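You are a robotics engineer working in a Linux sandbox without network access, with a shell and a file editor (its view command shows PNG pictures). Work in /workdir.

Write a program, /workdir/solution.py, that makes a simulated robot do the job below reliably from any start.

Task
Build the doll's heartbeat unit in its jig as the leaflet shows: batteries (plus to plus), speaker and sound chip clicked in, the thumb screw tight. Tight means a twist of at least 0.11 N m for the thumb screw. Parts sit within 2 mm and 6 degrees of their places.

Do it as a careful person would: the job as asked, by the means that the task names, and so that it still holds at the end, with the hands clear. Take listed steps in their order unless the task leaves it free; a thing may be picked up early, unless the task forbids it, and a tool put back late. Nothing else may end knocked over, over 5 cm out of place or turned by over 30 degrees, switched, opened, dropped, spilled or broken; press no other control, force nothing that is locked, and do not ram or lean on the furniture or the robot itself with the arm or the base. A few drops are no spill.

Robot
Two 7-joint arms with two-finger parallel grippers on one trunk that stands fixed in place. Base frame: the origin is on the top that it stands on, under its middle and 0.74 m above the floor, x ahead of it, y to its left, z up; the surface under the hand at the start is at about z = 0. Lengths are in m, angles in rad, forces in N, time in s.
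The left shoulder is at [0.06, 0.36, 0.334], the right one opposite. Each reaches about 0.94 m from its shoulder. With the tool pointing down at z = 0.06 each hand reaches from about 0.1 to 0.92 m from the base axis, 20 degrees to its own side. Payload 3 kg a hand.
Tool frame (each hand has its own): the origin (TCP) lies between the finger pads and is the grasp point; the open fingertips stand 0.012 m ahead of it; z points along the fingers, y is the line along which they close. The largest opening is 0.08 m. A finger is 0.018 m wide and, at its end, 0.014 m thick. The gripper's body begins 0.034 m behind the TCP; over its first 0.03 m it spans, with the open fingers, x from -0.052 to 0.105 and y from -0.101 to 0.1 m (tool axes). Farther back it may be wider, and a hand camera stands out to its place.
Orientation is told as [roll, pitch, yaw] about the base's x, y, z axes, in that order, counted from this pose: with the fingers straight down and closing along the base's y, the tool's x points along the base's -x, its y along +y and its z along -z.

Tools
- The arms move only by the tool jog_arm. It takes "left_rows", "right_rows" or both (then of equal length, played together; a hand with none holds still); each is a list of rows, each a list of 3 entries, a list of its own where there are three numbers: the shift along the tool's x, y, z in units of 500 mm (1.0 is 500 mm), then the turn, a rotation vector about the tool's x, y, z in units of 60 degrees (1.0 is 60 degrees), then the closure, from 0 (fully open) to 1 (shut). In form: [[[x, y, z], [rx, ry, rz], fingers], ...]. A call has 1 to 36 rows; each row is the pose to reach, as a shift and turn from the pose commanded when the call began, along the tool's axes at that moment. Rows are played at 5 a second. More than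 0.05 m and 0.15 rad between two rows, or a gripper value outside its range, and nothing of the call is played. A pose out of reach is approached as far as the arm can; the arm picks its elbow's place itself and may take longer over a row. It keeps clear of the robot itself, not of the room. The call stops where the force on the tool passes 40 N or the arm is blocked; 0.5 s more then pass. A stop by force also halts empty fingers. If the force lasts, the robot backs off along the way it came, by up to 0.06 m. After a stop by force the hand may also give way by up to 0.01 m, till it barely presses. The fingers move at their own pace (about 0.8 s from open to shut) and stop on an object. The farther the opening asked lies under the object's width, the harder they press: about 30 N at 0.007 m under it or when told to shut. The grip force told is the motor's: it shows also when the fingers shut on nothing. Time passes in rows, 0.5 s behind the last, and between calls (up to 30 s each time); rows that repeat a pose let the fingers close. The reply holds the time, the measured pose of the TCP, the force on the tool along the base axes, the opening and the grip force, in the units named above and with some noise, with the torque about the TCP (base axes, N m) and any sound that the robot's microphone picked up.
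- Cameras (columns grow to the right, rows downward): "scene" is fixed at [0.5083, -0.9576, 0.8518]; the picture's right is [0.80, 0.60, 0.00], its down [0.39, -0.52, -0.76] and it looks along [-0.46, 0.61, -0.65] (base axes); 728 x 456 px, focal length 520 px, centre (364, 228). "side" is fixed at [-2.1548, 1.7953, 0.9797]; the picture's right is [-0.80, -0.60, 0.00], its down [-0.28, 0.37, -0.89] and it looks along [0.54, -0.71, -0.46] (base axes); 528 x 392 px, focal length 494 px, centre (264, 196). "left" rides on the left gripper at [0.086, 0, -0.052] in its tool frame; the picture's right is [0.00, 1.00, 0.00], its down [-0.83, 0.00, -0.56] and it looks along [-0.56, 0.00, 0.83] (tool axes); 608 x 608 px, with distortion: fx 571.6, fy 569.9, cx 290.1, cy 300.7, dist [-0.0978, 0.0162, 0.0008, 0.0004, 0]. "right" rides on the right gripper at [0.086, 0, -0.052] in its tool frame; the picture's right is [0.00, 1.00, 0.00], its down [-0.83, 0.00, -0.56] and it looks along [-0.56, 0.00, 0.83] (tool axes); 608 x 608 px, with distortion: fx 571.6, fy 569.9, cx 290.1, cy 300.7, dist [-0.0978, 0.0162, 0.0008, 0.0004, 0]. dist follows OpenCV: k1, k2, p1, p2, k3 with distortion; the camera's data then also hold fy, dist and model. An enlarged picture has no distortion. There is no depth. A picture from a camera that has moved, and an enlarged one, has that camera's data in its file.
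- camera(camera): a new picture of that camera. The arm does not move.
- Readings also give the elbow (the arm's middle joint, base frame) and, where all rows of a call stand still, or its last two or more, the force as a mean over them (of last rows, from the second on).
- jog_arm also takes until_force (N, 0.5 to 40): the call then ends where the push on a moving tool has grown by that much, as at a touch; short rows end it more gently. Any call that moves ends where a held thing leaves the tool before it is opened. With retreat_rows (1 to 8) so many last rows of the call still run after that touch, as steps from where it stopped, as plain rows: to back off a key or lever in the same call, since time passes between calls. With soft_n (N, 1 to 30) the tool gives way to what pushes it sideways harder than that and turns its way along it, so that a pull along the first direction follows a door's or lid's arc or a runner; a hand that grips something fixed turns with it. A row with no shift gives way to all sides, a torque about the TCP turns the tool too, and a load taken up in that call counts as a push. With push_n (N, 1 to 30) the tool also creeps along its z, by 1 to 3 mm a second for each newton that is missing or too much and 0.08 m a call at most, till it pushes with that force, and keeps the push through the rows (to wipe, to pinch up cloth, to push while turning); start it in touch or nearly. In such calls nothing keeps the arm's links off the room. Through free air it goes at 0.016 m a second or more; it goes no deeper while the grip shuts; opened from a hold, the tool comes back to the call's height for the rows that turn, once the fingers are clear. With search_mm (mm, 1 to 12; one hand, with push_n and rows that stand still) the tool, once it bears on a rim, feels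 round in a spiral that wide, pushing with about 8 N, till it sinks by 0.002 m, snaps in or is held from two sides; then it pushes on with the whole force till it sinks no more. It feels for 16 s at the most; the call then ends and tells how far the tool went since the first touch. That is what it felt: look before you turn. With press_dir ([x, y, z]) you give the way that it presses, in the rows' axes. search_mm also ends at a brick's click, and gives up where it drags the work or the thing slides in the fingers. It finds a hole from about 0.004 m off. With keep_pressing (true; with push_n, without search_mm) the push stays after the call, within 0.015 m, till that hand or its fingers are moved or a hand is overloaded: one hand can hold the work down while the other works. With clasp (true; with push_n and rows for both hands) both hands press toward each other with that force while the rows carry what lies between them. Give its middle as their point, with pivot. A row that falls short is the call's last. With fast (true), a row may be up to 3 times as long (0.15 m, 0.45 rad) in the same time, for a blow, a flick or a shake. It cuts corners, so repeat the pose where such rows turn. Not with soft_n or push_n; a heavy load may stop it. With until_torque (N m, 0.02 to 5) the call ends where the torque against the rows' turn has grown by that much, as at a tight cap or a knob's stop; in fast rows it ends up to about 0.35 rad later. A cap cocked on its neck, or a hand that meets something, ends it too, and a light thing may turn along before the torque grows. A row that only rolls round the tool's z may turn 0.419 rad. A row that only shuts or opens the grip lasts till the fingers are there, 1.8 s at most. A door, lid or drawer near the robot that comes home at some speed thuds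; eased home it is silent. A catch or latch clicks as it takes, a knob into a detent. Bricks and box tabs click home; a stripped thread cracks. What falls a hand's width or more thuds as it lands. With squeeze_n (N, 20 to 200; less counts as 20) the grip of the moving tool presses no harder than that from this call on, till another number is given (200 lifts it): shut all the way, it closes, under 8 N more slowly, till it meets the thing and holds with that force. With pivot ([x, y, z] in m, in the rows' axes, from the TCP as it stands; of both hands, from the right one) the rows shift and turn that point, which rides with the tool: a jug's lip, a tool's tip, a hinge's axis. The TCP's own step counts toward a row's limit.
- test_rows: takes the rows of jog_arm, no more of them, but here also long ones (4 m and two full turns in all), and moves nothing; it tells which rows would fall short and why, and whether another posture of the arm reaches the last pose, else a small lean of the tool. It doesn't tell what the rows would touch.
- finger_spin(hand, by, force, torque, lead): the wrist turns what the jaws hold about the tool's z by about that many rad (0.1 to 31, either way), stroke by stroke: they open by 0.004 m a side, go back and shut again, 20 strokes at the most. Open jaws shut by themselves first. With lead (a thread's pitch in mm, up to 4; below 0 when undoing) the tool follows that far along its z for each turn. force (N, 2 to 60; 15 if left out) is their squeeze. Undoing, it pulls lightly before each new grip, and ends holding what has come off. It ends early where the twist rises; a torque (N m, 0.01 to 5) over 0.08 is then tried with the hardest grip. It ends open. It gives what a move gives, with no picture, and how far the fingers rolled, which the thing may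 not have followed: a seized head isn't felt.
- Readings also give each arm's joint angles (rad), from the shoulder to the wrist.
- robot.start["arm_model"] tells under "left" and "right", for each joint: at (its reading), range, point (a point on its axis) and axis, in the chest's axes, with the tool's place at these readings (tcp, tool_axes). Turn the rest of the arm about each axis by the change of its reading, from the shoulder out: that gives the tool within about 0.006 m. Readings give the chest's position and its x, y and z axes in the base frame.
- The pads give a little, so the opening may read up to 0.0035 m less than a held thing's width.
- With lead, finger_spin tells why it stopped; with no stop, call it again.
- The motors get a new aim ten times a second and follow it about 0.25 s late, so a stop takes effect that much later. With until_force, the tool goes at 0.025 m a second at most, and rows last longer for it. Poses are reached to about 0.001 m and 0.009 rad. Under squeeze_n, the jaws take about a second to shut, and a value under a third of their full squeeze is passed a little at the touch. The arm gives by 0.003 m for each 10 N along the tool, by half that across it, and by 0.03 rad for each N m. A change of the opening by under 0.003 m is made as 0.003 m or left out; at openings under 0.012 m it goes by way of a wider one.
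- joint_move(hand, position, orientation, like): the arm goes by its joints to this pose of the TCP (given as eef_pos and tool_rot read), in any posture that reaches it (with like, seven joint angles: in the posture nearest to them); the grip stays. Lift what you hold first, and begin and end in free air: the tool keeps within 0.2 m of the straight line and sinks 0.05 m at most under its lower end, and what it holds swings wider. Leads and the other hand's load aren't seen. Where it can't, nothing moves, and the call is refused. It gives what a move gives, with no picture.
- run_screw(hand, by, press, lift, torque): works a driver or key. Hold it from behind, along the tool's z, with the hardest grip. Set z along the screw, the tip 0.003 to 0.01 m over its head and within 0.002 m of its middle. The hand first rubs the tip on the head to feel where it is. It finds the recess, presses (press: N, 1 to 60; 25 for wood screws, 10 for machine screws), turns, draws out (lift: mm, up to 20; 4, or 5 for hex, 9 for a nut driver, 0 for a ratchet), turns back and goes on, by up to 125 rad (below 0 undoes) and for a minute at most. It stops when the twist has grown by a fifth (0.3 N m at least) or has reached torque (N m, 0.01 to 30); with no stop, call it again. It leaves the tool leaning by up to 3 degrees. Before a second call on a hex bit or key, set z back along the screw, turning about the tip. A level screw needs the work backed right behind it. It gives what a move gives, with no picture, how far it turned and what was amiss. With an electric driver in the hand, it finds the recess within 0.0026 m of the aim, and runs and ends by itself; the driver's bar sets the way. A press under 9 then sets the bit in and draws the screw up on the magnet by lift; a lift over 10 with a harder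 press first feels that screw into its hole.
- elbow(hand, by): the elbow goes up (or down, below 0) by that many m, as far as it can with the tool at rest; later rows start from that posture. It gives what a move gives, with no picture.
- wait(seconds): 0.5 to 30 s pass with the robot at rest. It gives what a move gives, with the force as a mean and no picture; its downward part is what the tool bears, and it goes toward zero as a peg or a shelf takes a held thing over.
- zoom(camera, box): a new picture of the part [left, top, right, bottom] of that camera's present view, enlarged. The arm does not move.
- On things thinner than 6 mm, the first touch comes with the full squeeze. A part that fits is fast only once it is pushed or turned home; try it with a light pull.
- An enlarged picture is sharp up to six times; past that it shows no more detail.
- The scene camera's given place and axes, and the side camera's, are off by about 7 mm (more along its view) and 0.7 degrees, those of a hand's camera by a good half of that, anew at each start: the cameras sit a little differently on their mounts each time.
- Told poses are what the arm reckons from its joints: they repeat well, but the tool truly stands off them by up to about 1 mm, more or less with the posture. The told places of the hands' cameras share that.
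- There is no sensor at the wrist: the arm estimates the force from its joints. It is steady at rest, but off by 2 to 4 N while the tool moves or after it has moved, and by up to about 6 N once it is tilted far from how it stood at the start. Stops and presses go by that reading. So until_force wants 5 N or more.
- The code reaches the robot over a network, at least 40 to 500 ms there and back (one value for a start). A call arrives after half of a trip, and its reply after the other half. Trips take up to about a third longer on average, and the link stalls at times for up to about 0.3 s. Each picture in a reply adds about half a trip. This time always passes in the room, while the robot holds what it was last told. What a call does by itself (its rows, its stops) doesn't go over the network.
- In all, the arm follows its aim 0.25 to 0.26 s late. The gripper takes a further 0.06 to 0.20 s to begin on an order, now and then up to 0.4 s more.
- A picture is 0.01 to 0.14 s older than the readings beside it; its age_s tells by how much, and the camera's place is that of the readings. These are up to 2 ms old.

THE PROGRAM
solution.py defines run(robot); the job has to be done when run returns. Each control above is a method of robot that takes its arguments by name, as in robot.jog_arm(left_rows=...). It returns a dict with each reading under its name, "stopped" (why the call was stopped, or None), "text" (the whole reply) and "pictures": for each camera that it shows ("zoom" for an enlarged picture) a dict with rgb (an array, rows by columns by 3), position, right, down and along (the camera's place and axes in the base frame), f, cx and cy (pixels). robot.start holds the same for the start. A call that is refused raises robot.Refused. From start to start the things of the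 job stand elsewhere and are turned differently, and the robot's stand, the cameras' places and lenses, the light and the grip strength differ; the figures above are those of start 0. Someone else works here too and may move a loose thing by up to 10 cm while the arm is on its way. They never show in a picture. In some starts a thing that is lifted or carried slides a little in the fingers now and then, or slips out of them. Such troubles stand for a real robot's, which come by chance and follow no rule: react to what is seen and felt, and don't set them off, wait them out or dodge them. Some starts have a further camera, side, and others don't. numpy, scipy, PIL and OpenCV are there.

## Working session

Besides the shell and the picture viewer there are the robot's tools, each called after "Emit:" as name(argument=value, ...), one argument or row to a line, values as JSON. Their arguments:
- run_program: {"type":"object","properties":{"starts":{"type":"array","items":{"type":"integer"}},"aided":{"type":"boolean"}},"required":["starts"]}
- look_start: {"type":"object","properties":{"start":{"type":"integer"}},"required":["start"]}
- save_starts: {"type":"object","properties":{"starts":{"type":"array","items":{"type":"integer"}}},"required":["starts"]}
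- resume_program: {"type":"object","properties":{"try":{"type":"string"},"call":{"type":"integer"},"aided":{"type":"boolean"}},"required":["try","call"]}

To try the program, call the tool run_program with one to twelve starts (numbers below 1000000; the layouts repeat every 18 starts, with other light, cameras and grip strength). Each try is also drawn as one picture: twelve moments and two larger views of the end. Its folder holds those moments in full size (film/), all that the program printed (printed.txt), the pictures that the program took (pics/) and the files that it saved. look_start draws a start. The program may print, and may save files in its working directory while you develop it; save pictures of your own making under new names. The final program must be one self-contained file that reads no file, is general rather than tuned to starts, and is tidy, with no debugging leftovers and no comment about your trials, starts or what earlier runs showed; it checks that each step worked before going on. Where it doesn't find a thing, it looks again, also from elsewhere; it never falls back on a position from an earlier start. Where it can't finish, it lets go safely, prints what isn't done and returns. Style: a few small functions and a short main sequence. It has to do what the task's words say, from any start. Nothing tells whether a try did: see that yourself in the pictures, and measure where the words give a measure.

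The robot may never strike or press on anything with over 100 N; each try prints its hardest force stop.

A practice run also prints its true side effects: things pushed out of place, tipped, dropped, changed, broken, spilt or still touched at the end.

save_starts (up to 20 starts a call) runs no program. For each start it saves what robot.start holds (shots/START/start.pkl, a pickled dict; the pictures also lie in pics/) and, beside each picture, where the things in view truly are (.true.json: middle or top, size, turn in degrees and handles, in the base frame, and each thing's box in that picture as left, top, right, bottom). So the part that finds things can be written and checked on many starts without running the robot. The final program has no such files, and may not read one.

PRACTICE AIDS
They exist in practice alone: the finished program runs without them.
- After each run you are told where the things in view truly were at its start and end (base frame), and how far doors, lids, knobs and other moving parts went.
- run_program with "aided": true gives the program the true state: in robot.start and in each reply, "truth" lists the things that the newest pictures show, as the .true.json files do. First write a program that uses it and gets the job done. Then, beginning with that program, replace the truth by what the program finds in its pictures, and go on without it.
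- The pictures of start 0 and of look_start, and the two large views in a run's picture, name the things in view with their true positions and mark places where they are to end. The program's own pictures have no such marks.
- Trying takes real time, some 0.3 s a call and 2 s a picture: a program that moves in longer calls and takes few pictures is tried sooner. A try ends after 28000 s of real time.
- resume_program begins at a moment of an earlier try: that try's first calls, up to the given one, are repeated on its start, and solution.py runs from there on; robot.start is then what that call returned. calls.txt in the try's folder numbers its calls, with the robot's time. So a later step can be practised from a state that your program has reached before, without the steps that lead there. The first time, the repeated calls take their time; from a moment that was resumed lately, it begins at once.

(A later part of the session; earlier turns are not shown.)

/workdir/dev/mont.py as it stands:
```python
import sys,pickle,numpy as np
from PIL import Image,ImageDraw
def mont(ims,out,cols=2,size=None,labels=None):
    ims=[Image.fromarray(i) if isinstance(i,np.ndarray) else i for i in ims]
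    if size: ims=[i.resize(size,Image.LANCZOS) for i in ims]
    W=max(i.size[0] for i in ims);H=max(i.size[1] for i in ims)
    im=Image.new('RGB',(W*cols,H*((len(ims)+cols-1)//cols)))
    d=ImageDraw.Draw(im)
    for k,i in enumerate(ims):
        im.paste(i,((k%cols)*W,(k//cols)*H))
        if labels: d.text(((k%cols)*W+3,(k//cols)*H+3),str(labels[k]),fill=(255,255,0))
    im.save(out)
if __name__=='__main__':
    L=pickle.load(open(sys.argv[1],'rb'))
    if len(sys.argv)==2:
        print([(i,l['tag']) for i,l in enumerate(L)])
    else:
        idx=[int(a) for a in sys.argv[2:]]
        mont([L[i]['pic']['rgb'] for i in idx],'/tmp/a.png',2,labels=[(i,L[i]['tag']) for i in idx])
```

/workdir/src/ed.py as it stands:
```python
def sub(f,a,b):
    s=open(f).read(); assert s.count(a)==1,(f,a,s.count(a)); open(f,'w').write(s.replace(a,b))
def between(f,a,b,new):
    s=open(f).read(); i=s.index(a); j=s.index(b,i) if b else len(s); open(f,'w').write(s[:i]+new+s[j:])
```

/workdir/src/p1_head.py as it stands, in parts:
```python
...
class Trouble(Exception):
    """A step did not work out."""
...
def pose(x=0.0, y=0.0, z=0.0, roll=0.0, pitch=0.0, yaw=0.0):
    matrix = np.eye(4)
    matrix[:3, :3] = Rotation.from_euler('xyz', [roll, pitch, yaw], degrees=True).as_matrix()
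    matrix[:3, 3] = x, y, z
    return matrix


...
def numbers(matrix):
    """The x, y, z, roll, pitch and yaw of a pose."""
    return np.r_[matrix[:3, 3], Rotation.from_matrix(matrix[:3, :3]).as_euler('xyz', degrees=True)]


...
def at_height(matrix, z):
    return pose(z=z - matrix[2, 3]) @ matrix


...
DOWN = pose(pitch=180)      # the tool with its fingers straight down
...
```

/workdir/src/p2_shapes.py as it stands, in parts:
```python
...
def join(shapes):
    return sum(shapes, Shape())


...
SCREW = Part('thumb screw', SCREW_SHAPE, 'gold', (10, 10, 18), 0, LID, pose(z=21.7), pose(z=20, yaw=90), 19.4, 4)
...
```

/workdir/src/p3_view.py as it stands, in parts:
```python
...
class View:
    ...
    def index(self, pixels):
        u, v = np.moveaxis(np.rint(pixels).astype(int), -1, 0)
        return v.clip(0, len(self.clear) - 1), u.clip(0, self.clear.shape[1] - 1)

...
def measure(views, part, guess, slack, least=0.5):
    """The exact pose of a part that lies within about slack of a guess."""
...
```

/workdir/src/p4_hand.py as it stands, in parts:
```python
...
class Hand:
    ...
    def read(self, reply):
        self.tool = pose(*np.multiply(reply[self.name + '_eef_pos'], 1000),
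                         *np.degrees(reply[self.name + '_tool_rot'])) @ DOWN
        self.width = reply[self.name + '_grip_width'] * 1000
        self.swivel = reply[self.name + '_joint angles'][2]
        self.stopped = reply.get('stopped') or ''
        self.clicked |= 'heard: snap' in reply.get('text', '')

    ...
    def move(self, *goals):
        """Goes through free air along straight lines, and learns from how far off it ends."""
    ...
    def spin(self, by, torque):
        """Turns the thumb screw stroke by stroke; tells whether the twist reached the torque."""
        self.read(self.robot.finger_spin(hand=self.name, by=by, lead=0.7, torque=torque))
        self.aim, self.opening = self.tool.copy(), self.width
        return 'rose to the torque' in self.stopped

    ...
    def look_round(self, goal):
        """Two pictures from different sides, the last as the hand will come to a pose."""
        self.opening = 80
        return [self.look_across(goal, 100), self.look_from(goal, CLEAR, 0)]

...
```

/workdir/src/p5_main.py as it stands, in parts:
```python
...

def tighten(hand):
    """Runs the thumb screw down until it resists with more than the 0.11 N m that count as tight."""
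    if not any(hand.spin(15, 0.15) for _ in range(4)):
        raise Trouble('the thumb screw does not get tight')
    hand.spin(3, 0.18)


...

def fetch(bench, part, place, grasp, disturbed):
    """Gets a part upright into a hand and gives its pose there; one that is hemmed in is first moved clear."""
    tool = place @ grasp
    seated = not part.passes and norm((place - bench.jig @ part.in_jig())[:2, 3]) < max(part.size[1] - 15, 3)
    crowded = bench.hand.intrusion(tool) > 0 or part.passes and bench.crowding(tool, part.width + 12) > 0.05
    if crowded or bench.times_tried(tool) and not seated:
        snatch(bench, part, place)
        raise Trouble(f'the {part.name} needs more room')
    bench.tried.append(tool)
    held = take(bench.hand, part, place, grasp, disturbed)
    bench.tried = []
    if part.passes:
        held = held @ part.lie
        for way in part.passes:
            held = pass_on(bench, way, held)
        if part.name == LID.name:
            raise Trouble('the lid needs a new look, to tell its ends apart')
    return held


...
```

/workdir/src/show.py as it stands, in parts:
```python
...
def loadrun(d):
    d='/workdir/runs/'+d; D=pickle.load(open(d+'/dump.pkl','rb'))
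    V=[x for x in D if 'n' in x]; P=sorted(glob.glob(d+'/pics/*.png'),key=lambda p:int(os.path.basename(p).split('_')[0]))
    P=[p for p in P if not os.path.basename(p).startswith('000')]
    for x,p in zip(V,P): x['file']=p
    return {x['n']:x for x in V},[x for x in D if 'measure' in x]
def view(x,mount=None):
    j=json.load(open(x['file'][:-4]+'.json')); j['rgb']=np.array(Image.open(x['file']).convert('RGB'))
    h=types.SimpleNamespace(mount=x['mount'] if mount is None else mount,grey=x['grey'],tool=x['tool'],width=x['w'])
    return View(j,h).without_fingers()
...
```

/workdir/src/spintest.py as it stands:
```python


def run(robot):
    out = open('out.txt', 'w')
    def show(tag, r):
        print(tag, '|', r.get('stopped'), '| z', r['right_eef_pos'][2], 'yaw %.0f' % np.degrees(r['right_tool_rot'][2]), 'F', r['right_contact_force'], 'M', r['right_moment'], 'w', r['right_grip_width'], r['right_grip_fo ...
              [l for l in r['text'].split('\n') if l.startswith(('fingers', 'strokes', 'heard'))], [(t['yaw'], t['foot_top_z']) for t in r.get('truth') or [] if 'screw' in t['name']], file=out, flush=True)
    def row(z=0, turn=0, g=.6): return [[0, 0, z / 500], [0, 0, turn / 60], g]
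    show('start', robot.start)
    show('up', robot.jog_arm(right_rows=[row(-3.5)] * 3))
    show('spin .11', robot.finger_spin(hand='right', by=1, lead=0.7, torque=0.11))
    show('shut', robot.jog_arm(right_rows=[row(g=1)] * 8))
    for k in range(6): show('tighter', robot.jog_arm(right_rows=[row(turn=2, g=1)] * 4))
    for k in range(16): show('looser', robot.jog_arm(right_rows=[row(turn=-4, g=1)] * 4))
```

```bash
cd /workdir && cut -c1-260 runs/050_start221/out.txt
```

```text
start | None | z 0.0524 yaw -74 F [0.3, 1.4, -0.3] M [-0.23, 0.19, 0.01] w 0.0312 0.1 ['fingers rolled: 3.002', 'strokes: 3'] [(114.0, [0.033, 0.051])]
up | None | z 0.0559 yaw -74 F [-0.1, 1.1, -1.5] M [-0.27, 0.18, -0.04] w 0.0312 0.1 [] [(114.0, [0.033, 0.051])]
spin .11 | the twist at the wrist rose to the torque asked for | z 0.0556 yaw -31 F [0.5, 2.8, 2.2] M [-0.29, 0.23, 0.0] w 0.03 0.1 ['fingers rolled: 0.035', 'strokes: 2'] [(114.0, [0.033, 0.051])]
shut | None | z 0.0556 yaw -31 F [0.5, 2.7, 2.3] M [-0.28, 0.25, 0.02] w 0.0186 27.8 [] [(114.0, [0.033, 0.051])]
tighter | None | z 0.0556 yaw -33 F [0.2, 2.3, 2.2] M [-0.2, 0.22, 0.13] w 0.0186 27.7 [] [(113.0, [0.033, 0.051])]
tighter | None | z 0.0556 yaw -35 F [0.6, 2.2, 1.7] M [-0.19, 0.17, 0.12] w 0.0186 27.9 [] [(113.0, [0.033, 0.051])]
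tighter | None | z 0.0556 yaw -37 F [0.7, 2.0, 1.9] M [-0.29, 0.23, 0.07] w 0.0186 28.1 [] [(113.0, [0.033, 0.051])]
tighter | None | z 0.0556 yaw -39 F [0.6, 3.1, 1.3] M [-0.36, 0.17, 0.07] w 0.0186 28.0 [] [(113.0, [0.033, 0.051])]
tighter | None | z 0.0556 yaw -41 F [-0.5, 2.9, 1.4] M [-0.37, 0.11, 0.08] w 0.0186 28.1 [] [(113.0, [0.033, 0.051])]
tighter | None | z 0.0556 yaw -43 F [-0.1, 2.9, 1.3] M [-0.35, 0.19, 0.06] w 0.0186 27.5 [] [(113.0, [0.033, 0.051])]
looser | None | z 0.0556 yaw -39 F [-0.1, 1.8, 1.8] M [-0.26, 0.15, -0.14] w 0.0186 27.9 [] [(115.0, [0.033, 0.051])]
looser | None | z 0.0556 yaw -35 F [-0.5, 1.7, 1.2] M [-0.25, 0.05, -0.15] w 0.0186 28.6 [] [(115.0, [0.033, 0.051])]
looser | None | z 0.0556 yaw -31 F [0.0, 1.4, 0.9] M [-0.24, 0.07, -0.14] w 0.0186 27.8 [] [(116.0, [0.033, 0.051])]
looser | None | z 0.0556 yaw -27 F [-0.5, 1.6, 0.4] M [-0.24, 0.09, -0.16] w 0.0186 28.2 [] [(117.0, [0.033, 0.051])]
looser | None | z 0.0556 yaw -23 F [-0.4, 1.3, 0.5] M [-0.21, 0.2, -0.15] w 0.0186 28.0 [] [(117.0, [0.033, 0.051])]
looser | None | z 0.0556 yaw -19 F [-0.7, 0.8, 0.8] M [-0.21, 0.15, -0.2] w 0.0186 27.8 [] [(117.0, [0.033, 0.051])]
looser | None | z 0.0556 yaw -15 F [0.0, 0.3, 0.7] M [-0.11, 0.22, -0.18] w 0.0186 28.3 [] [(118.0, [0.033, 0.051])]
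looser | None | z 0.0556 yaw -11 F [-0.7, 0.8, 0.4] M [-0.21, 0.12, -0.18] w 0.0186 28.4 [] [(119.0, [0.033, 0.051])]
looser | None | z 0.0557 yaw -7 F [-0.1, 1.5, 0.6] M [-0.25, 0.16, -0.18] w 0.0186 27.6 [] [(120.0, [0.033, 0.051])]
looser | None | z 0.0557 yaw -3 F [0.1, 1.4, 0.6] M [-0.24, 0.23, -0.17] w 0.0186 28.0 [] [(121.0, [0.033, 0.051])]
looser | None | z 0.0557 yaw 1 F [1.2, 1.8, 0.6] M [-0.35, 0.34, -0.12] w 0.0186 27.6 [] [(122.0, [0.033, 0.051])]
looser | None | z 0.0557 yaw 5 F [0.5, 2.2, 0.2] M [-0.28, 0.33, -0.08] w 0.0186 28.4 [] [(123.0, [0.033, 0.051])]
looser | None | z 0.0556 yaw 9 F [1.0, 2.2, -0.4] M [-0.31, 0.34, -0.02] w 0.0186 28.0 [] [(123.0, [0.033, 0.051])]
looser | None | z 0.0557 yaw 13 F [0.9, 1.6, -0.2] M [-0.23, 0.36, -0.06] w 0.0186 27.8 [] [(124.0, [0.033, 0.051])]
looser | None | z 0.0557 yaw 17 F [1.2, 1.9, 1.0] M [-0.32, 0.38, -0.08] w 0.0186 27.9 [] [(124.0, [0.033, 0.051])]
looser | None | z 0.0557 yaw 21 F [0.4, 1.8, 1.8] M [-0.22, 0.34, -0.1] w 0.0186 28.1 [] [(125.0, [0.033, 0.051])]
```

```bash
cd /workdir; python - <<'E'
s=open('/workdir/src/spintest.py').read()
open('/workdir/src/spintest2.py','w').write(s[:s.index("    show('up'")])
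E
src/build spintest2.py
```

```text
1130 ../solution.py
```

Emit:
resume_program(
  try="047_start221",
  call=226,
  aided=true,
)

```text
start 221: the program ran to its end; ended at 515 s after 0 calls; force stops 0; side effects: none; picture: runs/051_start221/film.png
truly, at the start (base frame, m): heartbeat case middle [0.368, 0.128, 0.014], turned -96.0 degrees; circuit board middle [0.34, -0.22, 0.018], turned -90.0 degrees; heartbeat lid middle [0.217, 0.145, 0.014], turned -92.0 degrees; battery middle [0.318, -0.305, 0.013], turned -90.0 degrees; battery middle [0.362, -0.305, 0.013], turned -90.0 degrees; speaker middle [0.178, -0.097, 0.007], turned -99.0 degrees; sound chip middle [0.2, -0.004, 0.019], turned -90.0 degrees; thumb screw middle [0.2, -0.037, 0.015], turned -90.0 degrees; leaflet middle [0.554, -0.021, 0.133], turned -85.0 degrees; hollow doll leg middle [0.309, 0.312, 0.016], turned -90.0 degrees
truly, at the end (base frame, m): heartbeat case middle [0.29, -0.06, 0.022], turned -90.0 degrees; heartbeat lid middle [0.29, -0.06, 0.026], turned -90.0 degrees; thumb screw middle [0.29, -0.06, 0.043], turned 115.0 degrees; leaflet middle [0.554, -0.021, 0.133], turned -85.0 degrees; hollow doll leg middle [0.309, 0.312, 0.016], turned -90.0 degrees; hollow doll arm middle [0.31, 0.915, 0.016], turned -90.0 degrees; hollow doll leg middle [0.309, 0.983, 0.016], turned -90.0 degrees
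```

Emit:
resume_program(
  try="047_start221",
  call=227,
  aided=true,
)

```text
start 221: the program ran to its end; ended at 577 s after 0 calls; force stops 0; side effects: none; picture: runs/052_start221/film.png
truly, at the start (base frame, m): heartbeat case middle [0.368, 0.128, 0.014], turned -96.0 degrees; circuit board middle [0.34, -0.22, 0.018], turned -90.0 degrees; heartbeat lid middle [0.217, 0.145, 0.014], turned -92.0 degrees; battery middle [0.318, -0.305, 0.013], turned -90.0 degrees; battery middle [0.362, -0.305, 0.013], turned -90.0 degrees; speaker middle [0.178, -0.097, 0.007], turned -99.0 degrees; sound chip middle [0.2, -0.004, 0.019], turned -90.0 degrees; thumb screw middle [0.2, -0.037, 0.015], turned -90.0 degrees; leaflet middle [0.554, -0.021, 0.133], turned -85.0 degrees; hollow doll leg middle [0.309, 0.312, 0.016], turned -90.0 degrees
truly, at the end (base frame, m): heartbeat case middle [0.29, -0.06, 0.022], turned -90.0 degrees; heartbeat lid middle [0.29, -0.06, 0.026], turned -90.0 degrees; thumb screw middle [0.29, -0.06, 0.042], turned -143.0 degrees; leaflet middle [0.554, -0.021, 0.133], turned -85.0 degrees; hollow doll leg middle [0.309, 0.312, 0.016], turned -90.0 degrees; hollow doll arm middle [0.31, 0.915, 0.016], turned -90.0 degrees; hollow doll leg middle [0.309, 0.983, 0.016], turned -90.0 degrees
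```

```bash
cd /workdir && cp dev/final_v2.py solution.py; cut -c1-300 runs/051_start221/out.txt runs/052_start221/out.txt; echo; for d in runs/03[4-9]_* runs/04[046]_*; do [ -f $d/out.txt ] && grep " spin " $d/out.txt | sed 's/[][]/ /g' | awk '{printf "%s:%s ", substr($4,1,1), $9} END{if(NR)print ""}'; done
```

```text
start | None | z 0.0538 yaw -50 F [0.5, 0.8, 0.3] M [-0.07, 0.24, -0.08] w 0.0296 0.1 ['fingers rolled: 14.992', 'strokes: 6'] [(115.0, [0.034, 0.053])]
start | the twist at the wrist rose to the torque asked for | z 0.0523 yaw 63 F [-0.3, 1.1, 0.0] M [-0.11, 0.1, -0.07] w 0.0296 0.1 ['fingers rolled: 10.402', 'strokes: 7'] [(-143.0, [0.033, 0.051])]

F:57.2 T:56.4 T:56.3 
F:54.8 T:53.4 T:53.2 
F:55.3 T:53.4 T:53.3 
F:55. T:53. T:52.7 
F:53.4 T:52.2 T:52.1 
F:54. T:52. T:51.8 
F:53.9 T:53.1 T:52.9 
F:56.1 T:56.2 T:56.1 
F:55.2 T:54.8 T:54.4 
F:53.2 T:52.4 T:52.2 
F:54. T:53. T:52.9 
F:54. T:52.5 T:52.3 
F:54.6 T:54.2 T:54.1 
F:53.5 T:52.5 T:52.4 
F:54.5 T:54. T:53.8 
F:53.8 T:52.9 T:52.7 
F:54. T:53.2 T:53.1 
F:58.9 T:58.3 F:58.6 
F:60.1 T:59.5 F:60. 
F:53.4 T:52. F:52.1 
F:56.4 T:55.8 T:55.6 
F:57.3 T:55.4 T:55.2 
F:59.7 T:58. T:58.1 
F:54.8 T:54.3 T:54.1 
F:53.8 T:52.1 T:52.1 
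F:54.6 T:53.1 T:53. 
F:55.4 T:54.4 T:54.3 
F:54.8 T:52.9 T:52.7 
F:57.7 T:55.5 T:55.4 
```

```bash
cd /workdir; python - <<'E'
s=open('/workdir/src/spintest.py').read()
s=s[:s.index("    show('up'")]
s+='''    def brief(r): return '%d/%.0f/%.2f' % ([t['yaw'] for t in r['truth'] if 'screw' in t['name']][0], np.degrees(r['right_tool_rot'][2]), r['right_moment'][2])
    show('up', robot.jog_arm(right_rows=[row(-2.5)] * 3))
    show('spin', robot.finger_spin(hand='right', by=8.4, lead=0.7, torque=0.15))
    r = robot.jog_arm(right_rows=[row(g=.6)] * 2)
    back = 150 - np.degrees(r['right_tool_rot'][2]); n = int(abs(back) / 20) + 1
    show('back', robot.jog_arm(right_rows=[row(turn=-back * (k + 1) / n) for k in range(n)]))
    print('free', ' '.join(brief(robot.jog_arm(right_rows=[row(turn=6)] * 4)) for k in range(30)), file=out, flush=True)
    show('back', robot.jog_arm(right_rows=[row(turn=-20 * (k + 1)) for k in range(9)]))
    show('shut', robot.jog_arm(right_rows=[row(g=1)] * 8))
    print('held', ' '.join(brief(robot.jog_arm(right_rows=[row(turn=6, g=1)] * 4)) for k in range(30)), file=out, flush=True)
    show('open', robot.jog_arm(right_rows=[row(g=.6)] * 4))
    for t in .11, .15, .18, .22: show(t, robot.finger_spin(hand='right', by=1, lead=0.7, torque=t))
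'''
open('/workdir/src/spintest3.py','w').write(s)
E
src/build spintest3.py
```

```text
1142 ../solution.py
```

Emit:
resume_program(
  try="047_start221",
  call=226,
  aided=true,
)

```text
start 221: the program ran to its end; ended at 699 s after 71 calls; force stops 0; side effects: none; picture: runs/053_start221/film.png
truly, at the start (base frame, m): heartbeat case middle [0.368, 0.128, 0.014], turned -96.0 degrees; circuit board middle [0.34, -0.22, 0.018], turned -90.0 degrees; heartbeat lid middle [0.217, 0.145, 0.014], turned -92.0 degrees; battery middle [0.318, -0.305, 0.013], turned -90.0 degrees; battery middle [0.362, -0.305, 0.013], turned -90.0 degrees; speaker middle [0.178, -0.097, 0.007], turned -99.0 degrees; sound chip middle [0.2, -0.004, 0.019], turned -90.0 degrees; thumb screw middle [0.2, -0.037, 0.015], turned -90.0 degrees; leaflet middle [0.554, -0.021, 0.133], turned -85.0 degrees; hollow doll leg middle [0.309, 0.312, 0.016], turned -90.0 degrees
truly, at the end (base frame, m): heartbeat case middle [0.29, -0.06, 0.022], turned -90.0 degrees; heartbeat lid middle [0.29, -0.06, 0.026], turned -90.0 degrees; thumb screw middle [0.29, -0.06, 0.042], turned -144.0 degrees; leaflet middle [0.554, -0.021, 0.133], turned -85.0 degrees; hollow doll leg middle [0.309, 0.312, 0.016], turned -90.0 degrees; hollow doll arm middle [0.31, 0.915, 0.016], turned -90.0 degrees; hollow doll leg middle [0.309, 0.983, 0.016], turned -90.0 degrees
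```

```bash
cd /workdir && cp dev/final_v2.py solution.py; cut -c1-600 runs/053_start221/out.txt
```

```text
start | None | z 0.0538 yaw -50 F [0.5, 0.8, 0.3] M [-0.07, 0.24, -0.08] w 0.0296 0.1 ['fingers rolled: 14.992', 'strokes: 6'] [(115.0, [0.034, 0.053])]
up | None | z 0.0563 yaw -50 F [0.6, 1.0, -0.1] M [-0.11, 0.2, -0.13] w 0.0327 0.1 [] [(115.0, [0.034, 0.053])]
spin | None | z 0.0559 yaw 8 F [-0.6, 1.1, -0.2] M [-0.1, 0.14, -0.02] w 0.0296 0.1 ['fingers rolled: 8.395', 'strokes: 4'] [(-7.0, [0.033, 0.052])]
back | None | z 0.0558 yaw 150 F [-0.6, 1.1, 1.2] M [-0.16, 0.13, -0.05] w 0.0327 0.1 [] [(-7.0, [0.033, 0.052])]
free -7/144/-0.03 -7/138/-0.08 -7/132/-0.07 -7/126/0.04 -7/120/0.00 -7/114/-0.06 -7/108/-0.11 -7/102/-0.06 -7/96/-0.07 -7/90/-0.05 -7/84/-0.11 -7/78/-0.19 -7/72/-0.14 -7/66/-0.24 -7/60/-0.22 -7/54/-0.11 -7/48/-0.17 -7/42/-0.19 -7/36/-0.07 -7/30/0.01 -7/24/-0.05 -7/18/-0.04 -7/12/-0.02 -7/6/-0.04 -7/0/-0.01 -7/-6/0.01 -7/-12/0.09 -7/-18/0.15 -7/-24/0.02 -7/-30/-0.05
back | None | z 0.0556 yaw 150 F [0.5, -0.2, -0.1] M [0.09, 0.24, -0.04] w 0.0327 0.0 [] [(-7.0, [0.033, 0.052])]
shut | None | z 0.0555 yaw 150 F [0.0, 0.4, -0.4] M [0.05, 0.17, -0.05] w 0.0186 28.3 [] [(-7.0, [0.033, 0.052])]
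held -13/144/-0.03 -19/138/-0.04 -25/132/-0.06 -31/126/-0.10 -37/120/0.00 -43/114/-0.01 -49/108/-0.04 -56/102/-0.02 -61/96/-0.16 -68/90/-0.11 -74/84/-0.14 -80/78/-0.20 -86/72/-0.08 -92/66/-0.07 -98/60/-0.10 -104/54/-0.10 -110/48/-0.08 -116/42/-0.03 -121/36/-0.05 -127/30/0.09 -131/24/0.14 -131/18/0.19 -132/12/0.14 -132/6/0.02 -132/0/0.07 -137/-6/0.05 -141/-12/-0.06 -142/-18/0.00 -142/-24/0.01 -142/-30/-0.10
open | None | z 0.056 yaw -30 F [0.6, 0.9, 1.0] M [-0.07, 0.2, -0.09] w 0.0315 0.1 [] [(-142.0, [0.033, 0.051])]
0.11 | the twist at the wrist rose to the torque asked for | z 0.0559 yaw -37 F [0.4, 0.4, 1.2] M [-0.02, 0.2, -0.01] w 0.0296 0.0 ['fingers rolled: 0.035', 'strokes: 2'] [(-142.0, [0.033, 0.051])]
0.15 | the twist at the wrist rose to the torque asked for | z 0.0558 yaw -42 F [-0.2, 1.1, 0.0] M [-0.04, 0.14, 0.0] w 0.0296 0.0 ['fingers rolled: 0.035', 'strokes: 2'] [(-142.0, [0.033, 0.051])]
0.18 | the twist at the wrist rose to the torque asked for | z 0.0557 yaw -72 F [-0.1, 0.5, 1.1] M [0.02, 0.24, 0.07] w 0.0296 0.1 ['fingers rolled: 0.471', 'strokes: 2'] [(-143.0, [0.033, 0.051])]
0.22 | the twist at the wrist rose to the torque asked for | z 0.0555 yaw -44 F [-0.7, -1.3, 0.2] M [0.04, 0.12, -0.01] w 0.0296 0.1 ['fingers rolled: 0.314', 'strokes: 2'] [(-144.0, [0.033, 0.051])]
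```

```bash
cd /workdir
grep -B1 "screw is not home" runs/031_start13/out.txt | cut -c1-200; for d in runs/04[46]_*; do awk '/ spin /{s=1} s&&/measure thumb/{print; s=0}' $d/out.txt | sed 's/.* d\[/[/; s/ (.*//' ; done; cat src/show.py | head -40
```

```text
2103 803 measure thumb screw [289.5 -59.8 33.3 0.6 -0.2 0.1] d[-2.1 1.4 0.3 0.4 -0.1 -0. ] L 0.62 0.84 (290 -60 33-51 y86 t0)
2103 803 TROUBLE in check_home the thumb screw is not home (290 -60 33-51 y86 t0)
[ 0.1 1.3 -0.1 1.4 -1.1 -0. ] L 0.56 0.87
[ 0.4 0. 0.2 -1.2 -0.4 -0. ] L 0.64 0.79
[ 0.2 0.8 -0.2 -0.1 -0.7 0. ] L 0.64 0.78
[-0.1 0.1 0.2 -0.7 -0.8 -0. ] L 0.61 0.76
[-0.2 0.3 0.2 -0.9 -0.9 0. ] L 0.59 0.76
[ 0.2 1.2 -0.1 0.9 -0.5 0. ] L 0.58 0.71
from off import *
import json
from PIL import Image
PARTS={p.name:p for p in [JIG,CASE,*BATTERIES,BOARD,CHIP,SPEAKER,LID,SCREW]}
PARTS.update({w.name+'@%.0f'%np.degrees(np.arccos(w.lie[2,2]))+'e'*(w.width==12):w for ws in LIES.values() for w in ws[1:]})
def loadrun(d):
    d='/workdir/runs/'+d; D=pickle.load(open(d+'/dump.pkl','rb'))
    V=[x for x in D if 'n' in x]; P=sorted(glob.glob(d+'/pics/*.png'),key=lambda p:int(os.path.basename(p).split('_')[0]))
    P=[p for p in P if not os.path.basename(p).startswith('000')]
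    for x,p in zip(V,P): x['file']=p
    return {x['n']:x for x in V},[x for x in D if 'measure' in x]
def view(x,mount=None):
    j=json.load(open(x['file'][:-4]+'.json')); j['rgb']=np.array(Image.open(x['file']).convert('RGB'))
    h=types.SimpleNamespace(mount=x['mount'] if mount is None else mount,grey=x['grey'],tool=x['tool'],width=x['w'])
    return View(j,h).without_fingers()
if __name__=='__main__':
    ims=[]
    for a in sys.argv[1:]:
        if 'start' in a: V,M=loadrun(a); continue
        n=min(V,key=lambda k:abs(k-int(a))); a=str(n); v=view(V[n]); im=None
        for m in M:
            if n in m['views'] and m['found'] is not None: im=draw(v,PARTS[m['measure']].shape,m['found'],im)
        if im is None: im=v.rgb.clip(0,255).astype(np.uint8)
        cv2.putText(im,a,(5,25),0,.8,(255,255,0),2); ims.append(cv2.resize(im,(430,430),interpolation=cv2.INTER_AREA))
    mont(ims,'/tmp/a.png',min(3,len(ims)) if len(ims)!=4 else 2)
```

```bash
cd /workdir/src && cat off.py | head -12; cat > t_home.py <<'E'
from show import *
from multiprocessing import Pool
def one(d):
    V,M=loadrun(d); m=[m for m in M if m['measure']=='thumb screw' and len(m['views'])==2]
    if not m or m[-1]['found'][2,3]<31 or m[-1]['found'][2,3]>37: return []
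    m=m[-1]; vs=[view(V[n]) for n in m['views']]; R=np.random.default_rng(1); out=[]
    for k in range(8):
        seat=m['guess']@pose(*R.normal(size=2)*.6,(0 if d>'044' else .7)+R.normal()*.15); row=[]
        for slack in [1.5,1.5,2,2,2,2],[1.5,1.5,2,.5,.5,2]:
            try: o=numbers(inv(seat)@measure(vs,SCREW,seat,slack,.4)); row+=[norm(o[:2]),o[2],norm(o[3:])]
            except Trouble: row+=[9,9,9]
        o=numbers(inv(seat@pose(z=-3))@measure(vs,SCREW,seat@pose(z=-3),[1.5,1.5,2,2,2,2],.1)); row.append(o[2])
        out.append(row)
    return out
ds=[os.path.basename(os.path.dirname(p)) for p in sorted(glob.glob('/workdir/runs/0[34]*/dump.pkl')) if os.path.basename(os.path.dirname(p))[:3] in ('034','036','039','040','044','046')]
A=np.array(sum(Pool(6).map(one,ds),[])); np.set_printoptions(precision=2,suppress=True)
print(len(A)); print(np.percentile(A,[0,5,50,95,99,100],axis=0))
E
timeout 550 python t_home.py
```

```text
import pickle,glob,sys,types,time
sys.path.insert(0,'/workdir/dev')
from mont import mont
import os
for f in ('p1_head','p2_shapes','p3_view','p3b_find'):
    if os.path.exists('/workdir/src/'+f+'.py'): exec(open('/workdir/src/'+f+'.py').read())
np.set_printoptions(precision=2,suppress=True,linewidth=200)
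def load(f):
    L=pickle.load(open(f,'rb')); H={}
    for l in sorted(L,key=lambda l:l['tag'] not in('survey','speaker')):
        h=H.setdefault(l['hand'],types.SimpleNamespace(mount=l['mount'],grey=None,name=l['hand'],side=1 if l['hand']=='right' else -1))
        h.tool,h.width=l['tool'],l['w']; l['v']=View(l['pic'],h)
216
[[ 0.03 -0.47  0.28  0.07 -0.48  0.1   2.51]
 [ 0.24 -0.33  0.58  0.22 -0.34  0.28  2.67]
 [ 0.85  0.01  1.27  0.81  0.01  0.53  3.01]
 [ 1.74  0.52  1.91  1.62  0.44  0.89  3.48]
 [ 2.14  0.61  4.03  1.9   0.58  1.03  3.59]
 [ 2.28  0.74  5.    2.07  0.65  1.05  3.73]]
```

```bash
cd /workdir/src && python - <<'E'
from ed import *
between('p5_main.py', 'def tighten(', 'def fetch(', '''def tighten(hand, seat):
    """Runs the thumb screw down until it resists with more than the 0.11 N m that count as tight."""
    for _ in range(7):
        tight = hand.spin(9, 0.15)
        hand.move(at_height(hand.aim, (seat @ SCREW.grasp)[2, 3] + 2.5))    # fingers on the lid would add to the twist
        if tight:
            hand.spin(1, 0.18)
            return
    raise Trouble('the thumb screw does not get tight')


def check_home(hand, part, seat):
    """Looks from two sides whether a part that does not click sits level in its seat."""
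    views = hand.look_round(seat @ pose(yaw=90 * hand.side) @ DOWN)
    tilt = 0.5 if part is SCREW else 2      # the screw's head is too small to show a lean
    off = numbers(inv(seat) @ measure(views, part, seat, [1.5, 1.5, 2, tilt, tilt, 2], 0.4))
    if norm(off[:2]) > 4 or off[2] > 1.4 or norm(off[3:]) > 4:
        raise Trouble(f'the {part.name} is not home')


''')
sub('p5_main.py', '        tighten(hand)\n', '        tighten(hand, seat)\n')
E
awk 'length>120' p*.py; ./build hook.py
```

```text
1219 ../solution.py
```

Emit:
run_program(
  starts=[221,218,216,225],
  aided=true,
)

```text
start 221: the program ran to its end; ended at 775 s after 325 calls; force stops 0; side effects: none; picture: runs/054_start221/film.png
truly, at the start (base frame, m): heartbeat case middle [0.368, 0.128, 0.014], turned -96.0 degrees; circuit board middle [0.34, -0.22, 0.018], turned -90.0 degrees; heartbeat lid middle [0.217, 0.145, 0.014], turned -92.0 degrees; battery middle [0.318, -0.305, 0.013], turned -90.0 degrees; battery middle [0.362, -0.305, 0.013], turned -90.0 degrees; speaker middle [0.178, -0.097, 0.007], turned -99.0 degrees; sound chip middle [0.2, -0.004, 0.019], turned -90.0 degrees; thumb screw middle [0.2, -0.037, 0.015], turned -90.0 degrees; leaflet middle [0.554, -0.021, 0.133], turned -85.0 degrees; hollow doll leg middle [0.309, 0.312, 0.016], turned -90.0 degrees
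truly, at the end (base frame, m): heartbeat case middle [0.29, -0.06, 0.022], turned -90.0 degrees; circuit board middle [0.29, -0.094, 0.022], turned -89.0 degrees; heartbeat lid middle [0.29, -0.06, 0.026], turned -89.0 degrees; battery middle [0.277, -0.027, 0.019], turned -90.0 degrees; battery middle [0.302, -0.027, 0.019], turned -90.0 degrees; speaker middle [0.292, -0.085, 0.028], turned -99.0 degrees; sound chip middle [0.293, -0.11, 0.028], turned -89.0 degrees; thumb screw middle [0.29, -0.06, 0.042], turned -107.0 degrees; leaflet middle [0.554, -0.021, 0.133], turned -85.0 degrees

start 218: the program ran to its end; ended at 786 s after 280 calls; force stops 0; side effects: none; picture: runs/054_start218/film.png
truly, at the start (base frame, m): heartbeat case middle [0.331, 0.182, 0.014], turned -68.0 degrees; circuit board middle [0.34, -0.22, 0.018], turned -90.0 degrees; heartbeat lid middle [0.108, 0.061, 0.014], turned -97.0 degrees; battery middle [0.318, -0.305, 0.013], turned -90.0 degrees; battery middle [0.362, -0.305, 0.013], turned -90.0 degrees; speaker middle [0.148, -0.112, 0.007], turned -87.0 degrees; sound chip middle [0.2, -0.004, 0.019], turned -90.0 degrees; thumb screw middle [0.2, -0.037, 0.015], turned -90.0 degrees; leaflet middle [0.559, -0.009, 0.133], turned -87.0 degrees; hollow doll leg middle [0.309, 0.312, 0.016], turned -90.0 degrees
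truly, at the end (base frame, m): heartbeat case middle [0.29, -0.06, 0.022], turned -90.0 degrees; circuit board middle [0.29, -0.095, 0.022], turned -90.0 degrees; heartbeat lid middle [0.291, -0.06, 0.026], turned -90.0 degrees; battery middle [0.278, -0.027, 0.019], turned -90.0 degrees; battery middle [0.303, -0.027, 0.019], turned -90.0 degrees; speaker middle [0.292, -0.085, 0.028], turned -87.0 degrees; thumb screw middle [0.29, -0.06, 0.042], turned -106.0 degrees; leaflet middle [0.559, -0.009, 0.133], turned -87.0 degrees; hollow doll arm middle [0.31, 0.915, 0.016], turned -90.0 degrees; hollow doll leg middle [0.31, 0.983, 0.016], turned -90.0 degrees

start 216: the program ran to its end; ended at 807 s after 324 calls; force stops 0; side effects: none; picture: runs/054_start216/film.png
truly, at the start (base frame, m): heartbeat case middle [0.322, 0.142, 0.014], turned -84.0 degrees; circuit board middle [0.33, -0.217, 0.018], turned -89.0 degrees; heartbeat lid middle [0.123, 0.014, 0.014], turned -109.0 degrees; battery middle [0.318, -0.305, 0.013], turned -90.0 degrees; battery middle [0.362, -0.305, 0.013], turned -90.0 degrees; speaker middle [0.187, -0.175, 0.007], turned -63.0 degrees; sound chip middle [0.2, -0.004, 0.019], turned -90.0 degrees; thumb screw middle [0.2, -0.037, 0.015], turned -90.0 degrees; leaflet middle [0.559, -0.155, 0.133], turned -91.0 degrees; hollow doll leg middle [0.309, 0.312, 0.016], turned -90.0 degrees; hollow doll head middle [0.31, 0.395, 0.031], turned -90.0 degrees
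truly, at the end (base frame, m): heartbeat case middle [0.29, -0.06, 0.022], turned -90.0 degrees; circuit board middle [0.291, -0.094, 0.022], turned -89.0 degrees; heartbeat lid middle [0.29, -0.06, 0.026], turned -90.0 degrees; thumb screw middle [0.29, -0.06, 0.042], turned -124.0 degrees; leaflet middle [0.559, -0.155, 0.133], turned -91.0 degrees

start 225: the program ran to its end; ended at 759 s after 280 calls; force stops 0; side effects: none; picture: runs/054_start225/film.png
truly, at the start (base frame, m): heartbeat case middle [0.477, -0.01, 0.014], turned -65.0 degrees; circuit board middle [0.395, -0.372, 0.018], turned -89.0 degrees; heartbeat lid middle [0.143, -0.114, 0.014], turned -128.0 degrees; battery middle [0.368, -0.455, 0.013], turned -90.0 degrees; battery middle [0.412, -0.455, 0.013], turned -90.0 degrees; leaflet middle [0.569, -0.333, 0.133], turned -89.0 degrees
truly, at the end (base frame, m): heartbeat case middle [0.34, -0.21, 0.022], turned -90.0 degrees; circuit board middle [0.34, -0.244, 0.022], turned -89.0 degrees; heartbeat lid middle [0.34, -0.21, 0.026], turned -90.0 degrees; thumb screw middle [0.34, -0.21, 0.042], turned -80.0 degrees; leaflet middle [0.569, -0.333, 0.133], turned -89.0 degrees
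```

```bash
cd /workdir && for d in runs/054_*; do echo == $d; egrep "TROUBLE|STOP|Error" $d/out.txt | sed 's/; the commanded.*//' | cut -c1-130; sed -n '/check_hold/h; / spin /,$p' $d/out.txt | egrep "spin|measure|move off|DONE" | cut -c1-150; grep "check_hold\|measure thumb" $d/out.txt | tail -3 | head -1 | sed 's/.*L /put in: /'; done
```

```text
== runs/054_start216
 134  60    STOP jog_arm stopped in row 6 (left hand): the held thing left the tool
 134  60 TROUBLE in put the case slipped out (290 -60 8-36 y0 t0)
 243 115 TROUBLE in measure the case is not where it should be (275 -46 12-40 y-4 t0)
 705 311 spin False (9, 0.15) [289.6 -59.6 56.3 -0.2 0.1 113.7]
 745 313 spin False (9, 0.15) [288.6 -59.7 55.5 -0.3 0.1 138. ]
 781 315 spin True (9, 0.15) [289.2 -60. 55.6 -0.3 -0.4 138.1]
 794 317 spin True (1, 0.18) [289.1 -59.8 56.1 -0.3 -0.4 129.4]
 803 323 measure thumb screw [289.9 -60.1 33.6 0.8 -0.3 0. ] d[-0.5 -0. 0. 1. -0.3 -0. ] L 0.59 0.81 (290 -60 33-51 y-34 t0)
 803 323 build_in DONE thumb screw
put in: 0.89 (290 -60 48-66 y-15 t0)
== runs/054_start218
 510 208 TROUBLE in measure the lid is not where it should be (83 156 0-28 y-7 t0)
 672 267 spin False (9, 0.15) [290.1 -60.2 55.2 0.1 0.1 -65.9]
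 711 269 spin False (9, 0.15) [289.6 -60.1 54.4 -0. -0. -41.4]
 756 271 spin True (9, 0.15) [290.1 -60.9 55. 0.2 -0.3 64.3]
 770 273 spin True (1, 0.18) [290.1 -60.8 55.5 0.2 -0.3 55.3]
 782 279 measure thumb screw [290.6 -60.6 33.9 -0.2 -0.1 0.2] d[-0.2 -0.2 0.2 -0.3 -0.1 -0. ] L 0.82 0.76 (290 -60 33-51 y-16 t0)
 782 279 build_in DONE thumb screw
put in: 0.81 (291 -61 49-68 y0 t0)
== runs/054_start221
 189  94 TROUBLE in check_home the case is not home (294 -63 12-40 y-5 t0)
 668 312 spin False (9, 0.15) [290. -60.2 56.1 -0.2 0.2 -65.9]
 706 314 spin False (9, 0.15) [290.2 -60.5 55. -0.1 0.6 -41.8]
 750 316 spin True (9, 0.15) [290.4 -60.5 55.9 0.5 -0.4 66. ]
 762 318 spin True (1, 0.18) [290.4 -60.9 55.8 0.4 -0.5 56.3]
 772 324 measure thumb screw [290.1 -60.9 33.7 -0.5 -0.5 -0.4] d[-0.7 -1.5 0.4 -0.4 -0.6 -0. ] L 0.71 0.78 (290 -60 33-51 y-17 t0)
 772 324 build_in DONE thumb screw
put in: 0.86 (291 -58 49-67 y0 t1)
== runs/054_start225
 320 133 TROUBLE in move the right arm did not get through
 649 267 spin False (9, 0.15) [ 339.7 -209.4 57.  0.4 0.3 114. ]
 688 269 spin False (9, 0.15) [ 339.4 -210. 56.8 -0.1 0.2 138.2]
 733 271 spin True (9, 0.15) [ 339.8 -209.7 58.  0.  0.2 -117.9]
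 746 273 spin True (1, 0.18) [ 340.5 -209.3 55.8 0.1 0.3 -125.8]
 755 279 measure thumb screw [ 339.2 -210.4 33.2 0.4 0.1 -0.4] d[-0.6 0.3 0.1 0.6 0. 0. ] L 0.64 0.85 (340 -210 33-51 y10 t0)
 755 279 build_in DONE thumb screw
put in: 0.83 (340 -211 49-68 y30 t0)
```

```bash
cd /workdir; awk '$2>=112 && $2<=185' runs/054_start225/out.txt | egrep -v "SWING|ELBOW|spot |find_leaflet" | sed 's/hand out of reach, approached as far as the arm can//; s/  */ /g' | cut -c1-250 | head -40
```

```text
 269 112 measure case [ 340. -209.8 7.8 -0. 0. -0. ] d[ 0.6 1. 0.1 0. 0. -0.1] L 0.79 0.66 (340 -210 8-36 y0 t0)
 274 114 measure second battery [ 367.7 -453.7 3.1 -0.2 0. -0.6] d[ 0.1 1.5 -1.8 -0.2 0. -0.7] L 0.74 (368 -455 6-20 y0 t0) (353 -176 12-26 y0 t0)
 282 116 probe -0.3 () at [ 365.2 -453.1 40.8 -0. 0. -0.5] e[0. 0.6]
 282 117 measure second battery [ 367.8 -455.8 5.6 0.1 0. -0.3] d[ 0.1 -2.1 2.5 0.3 -0. 0.3] L 0.71 0.81 (368 -455 6-20 y0 t0) (353 -176 12-26 y0 t0)
 286 119 probe -1.1 () at [ 365.2 -455.6 18.5 -0. 0. -0.6] e[-0.2 0.1]
 288 120 close_on w 49.3 [-0.1 0. -1. 0. 0. 0. ]
 294 122 measure second battery [ 327. -176.3 50. -0.1 0. -0.1] d[ 0. -0. 1.9 -0.1 0. 0.1] L 0.67 (327 -176 50-64 y0 t0) (353 -176 12-26 y0 t0)
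 294 122 check_hold slid 0.1 w 49.3
 300 124 probe 10.9 (6, 1.5) at [ 324.9 -176.3 34.3 0. 0. -0.2] touch e[ 0.3 -0. ]
 310 129 probe 24.1 (12, 1) at [ 328.1 -176.2 42.3 0. 0. 0.2] touch e[0.6 0.3]
 313 130 HEARD heard: snap
 313 130 probe 19.8 (20, 1) at [ 327.9 -175.9 38. 0. 0. 0.2] touch e[0.4 0.6]
 315 131 build_in DONE second battery
 315 131 find board [ 395. -371.8 14.3 0. 0. 1.2] (395 -372 14-21 y1 t0)
 315 131 choose ---- board [ 395. -371.8 14.3 0. 0. 1.2] [ 2. 8.5 14.8 0. -0. 90. ]
 319 132 SHORT ["right : row 1 (row 1: the arm would meet the robot's body; short by 0.007 m and 0.0 rad)"] [-1.524, -0.168, -0.007, 2.162, -0.003, 1.147, -0.833] [1.894, -1.054, -1.667, 2.822, -1.484, 1.051, 1.52]
 320 133 SHORT ["right : row 1 (row 1: the arm would meet the robot's body; short by 0.031 m and 0.0 rad)"] [-1.524, -0.168, -0.007, 2.162, -0.003, 1.147, -0.833] [1.894, -1.054, -1.667, 2.822, -1.484, 1.051, 1.52]
 320 133 TROUBLE in move the right arm did not get through
 324 137 SHORT ["right : row 1 (row 1: the arm would meet the robot's body; short by 0.019 m and 0.0 rad)"] [-1.524, -0.168, -0.007, 2.162, -0.003, 1.147, -0.833] [1.894, -1.054, -1.667, 2.822, -1.484, 1.051, 1.52]
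 330 139 SHORT ['right : row 1'] [-1.524, -0.169, -0.007, 2.162, -0.003, 1.148, -0.833] [1.258, -0.559, -0.4, 2.477, -0.22, 1.199, -0.572]
 336 144 SHORT ['right : row 1'] [-1.524, -0.169, -0.007, 2.162, -0.003, 1.148, -0.833] [0.433, -0.328, 0.572, 2.262, -0.169, 1.655, -0.609]
 341 147 SHORT ['right : row 1'] [-1.524, -0.169, -0.007, 2.162, -0.003, 1.148, -0.833] [1.805, 0.215, -0.668, 1.733, -0.126, 1.784, -0.454]
 350 153 find board [ 395.4 -371.4 13.5 0. 0. 1. ] (395 -372 14-21 y1 t0)
 359 155 choose ---- board [ 395.4 -371.4 13.5 0. 0. 1. ] [ 2. 8.5 14.8 0. -0. 90. ]
 363 156 move off [-1.7 -0.5 0.3]
 367 159 measure case [ 340.3 -209.8 8.1 0.1 -0. -0.1] d[ 0.9 1. 0.4 0.1 -0. -0.1] L 0.78 0.85 (340 -209 8-36 y0 t0)
 372 161 measure board [ 395.2 -371.7 13.6 -0.1 0. 1.2] d[-0.1 -0.3 0.1 -0.1 0. 0.3] L 0.83 (395 -372 14-21 y1 t0)
 380 163 probe -0.1 () at [ 396.3 -363.7 52.3 0.1 -0.1 91.1] e[-0.8 -0.6]
 380 164 measure board [ 395.1 -371.8 13.6 -0.8 0.4 0.9] d[-0.1 -0.1 0. -0.7 0.4 -0.3] L 0.83 0.76 (395 -372 14-21 y1 t0)
 384 166 probe 0.2 () at [ 397.1 -363.3 28.6 0. -0.1 91.2] e[0.3 0.1]
 385 167 close_on w 25.3 [-0.1 0. 0.3 0. 0. 0. ]
 389 169 measure board [ 339.9 -244.1 49.5 0. -0.1 -0.5] d[-0. -0.1 1.9 0. 0.1 -0.1] L 0.69 (340 -244 50-57 y0 t0)
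 389 169 check_hold slid 0.1 w 25.3
 396 171 probe 0.8 (6, 1.5) at [ 342.7 -235.1 33. 0. -0. 89.7] touch e[0.5 0.3]
 407 177 measure board [ 340.6 -243.6 18.5 -1. -0.4 0. ] d[ 0.4 0.2 -0. -1.1 -0.4 0.1] L 0.84 0.80 (341 -244 19-26 y0 t0)
 407 177 build_in DONE board
 407 177 find sound chip [ 251.2 -153.1 14. 0. 0. -0.2] (250 -154 12-27 y0 t0)
 425 182 choose ---- sound chip [ 251.2 -153.1 14. 0. 0. -0.2] [ 0. 0. 18.4 0. -0. -90. ]
```

```bash
cd /workdir && src/build && grep -c "truth\|DEV\|pickle" solution.py; wc -l solution.py; awk 'length>120' solution.py | wc -l; python -m py_compile solution.py && cp solution.py dev/final_v3.py; diff dev/final_v2.py dev/final_v3.py
```

```text
1126 ../solution.py
0
1126 solution.py
0
1040c1040
< def tighten(hand):
---
> def tighten(hand, seat):
1042,1044c1042,1048
<     if not any(hand.spin(15, 0.15) for _ in range(4)):
<         raise Trouble('the thumb screw does not get tight')
<     hand.spin(3, 0.18)
---
>     for _ in range(7):
>         tight = hand.spin(9, 0.15)
>         hand.move(at_height(hand.aim, (seat @ SCREW.grasp)[2, 3] + 2.5))    # fingers on the lid would add to the twist
>         if tight:
>             hand.spin(1, 0.18)
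>             return
>     raise Trouble('the thumb screw does not get tight')
1050c1054,1055
<     off = numbers(inv(seat) @ measure(views, part, seat, [1.5, 1.5, 2, 2, 2, 2], 0.4))
---
>     tilt = 0.5 if part is SCREW else 2      # the screw's head is too small to show a lean
>     off = numbers(inv(seat) @ measure(views, part, seat, [1.5, 1.5, 2, tilt, tilt, 2], 0.4))
1078c1083
<         tighten(hand)
---
>         tighten(hand, seat)
```

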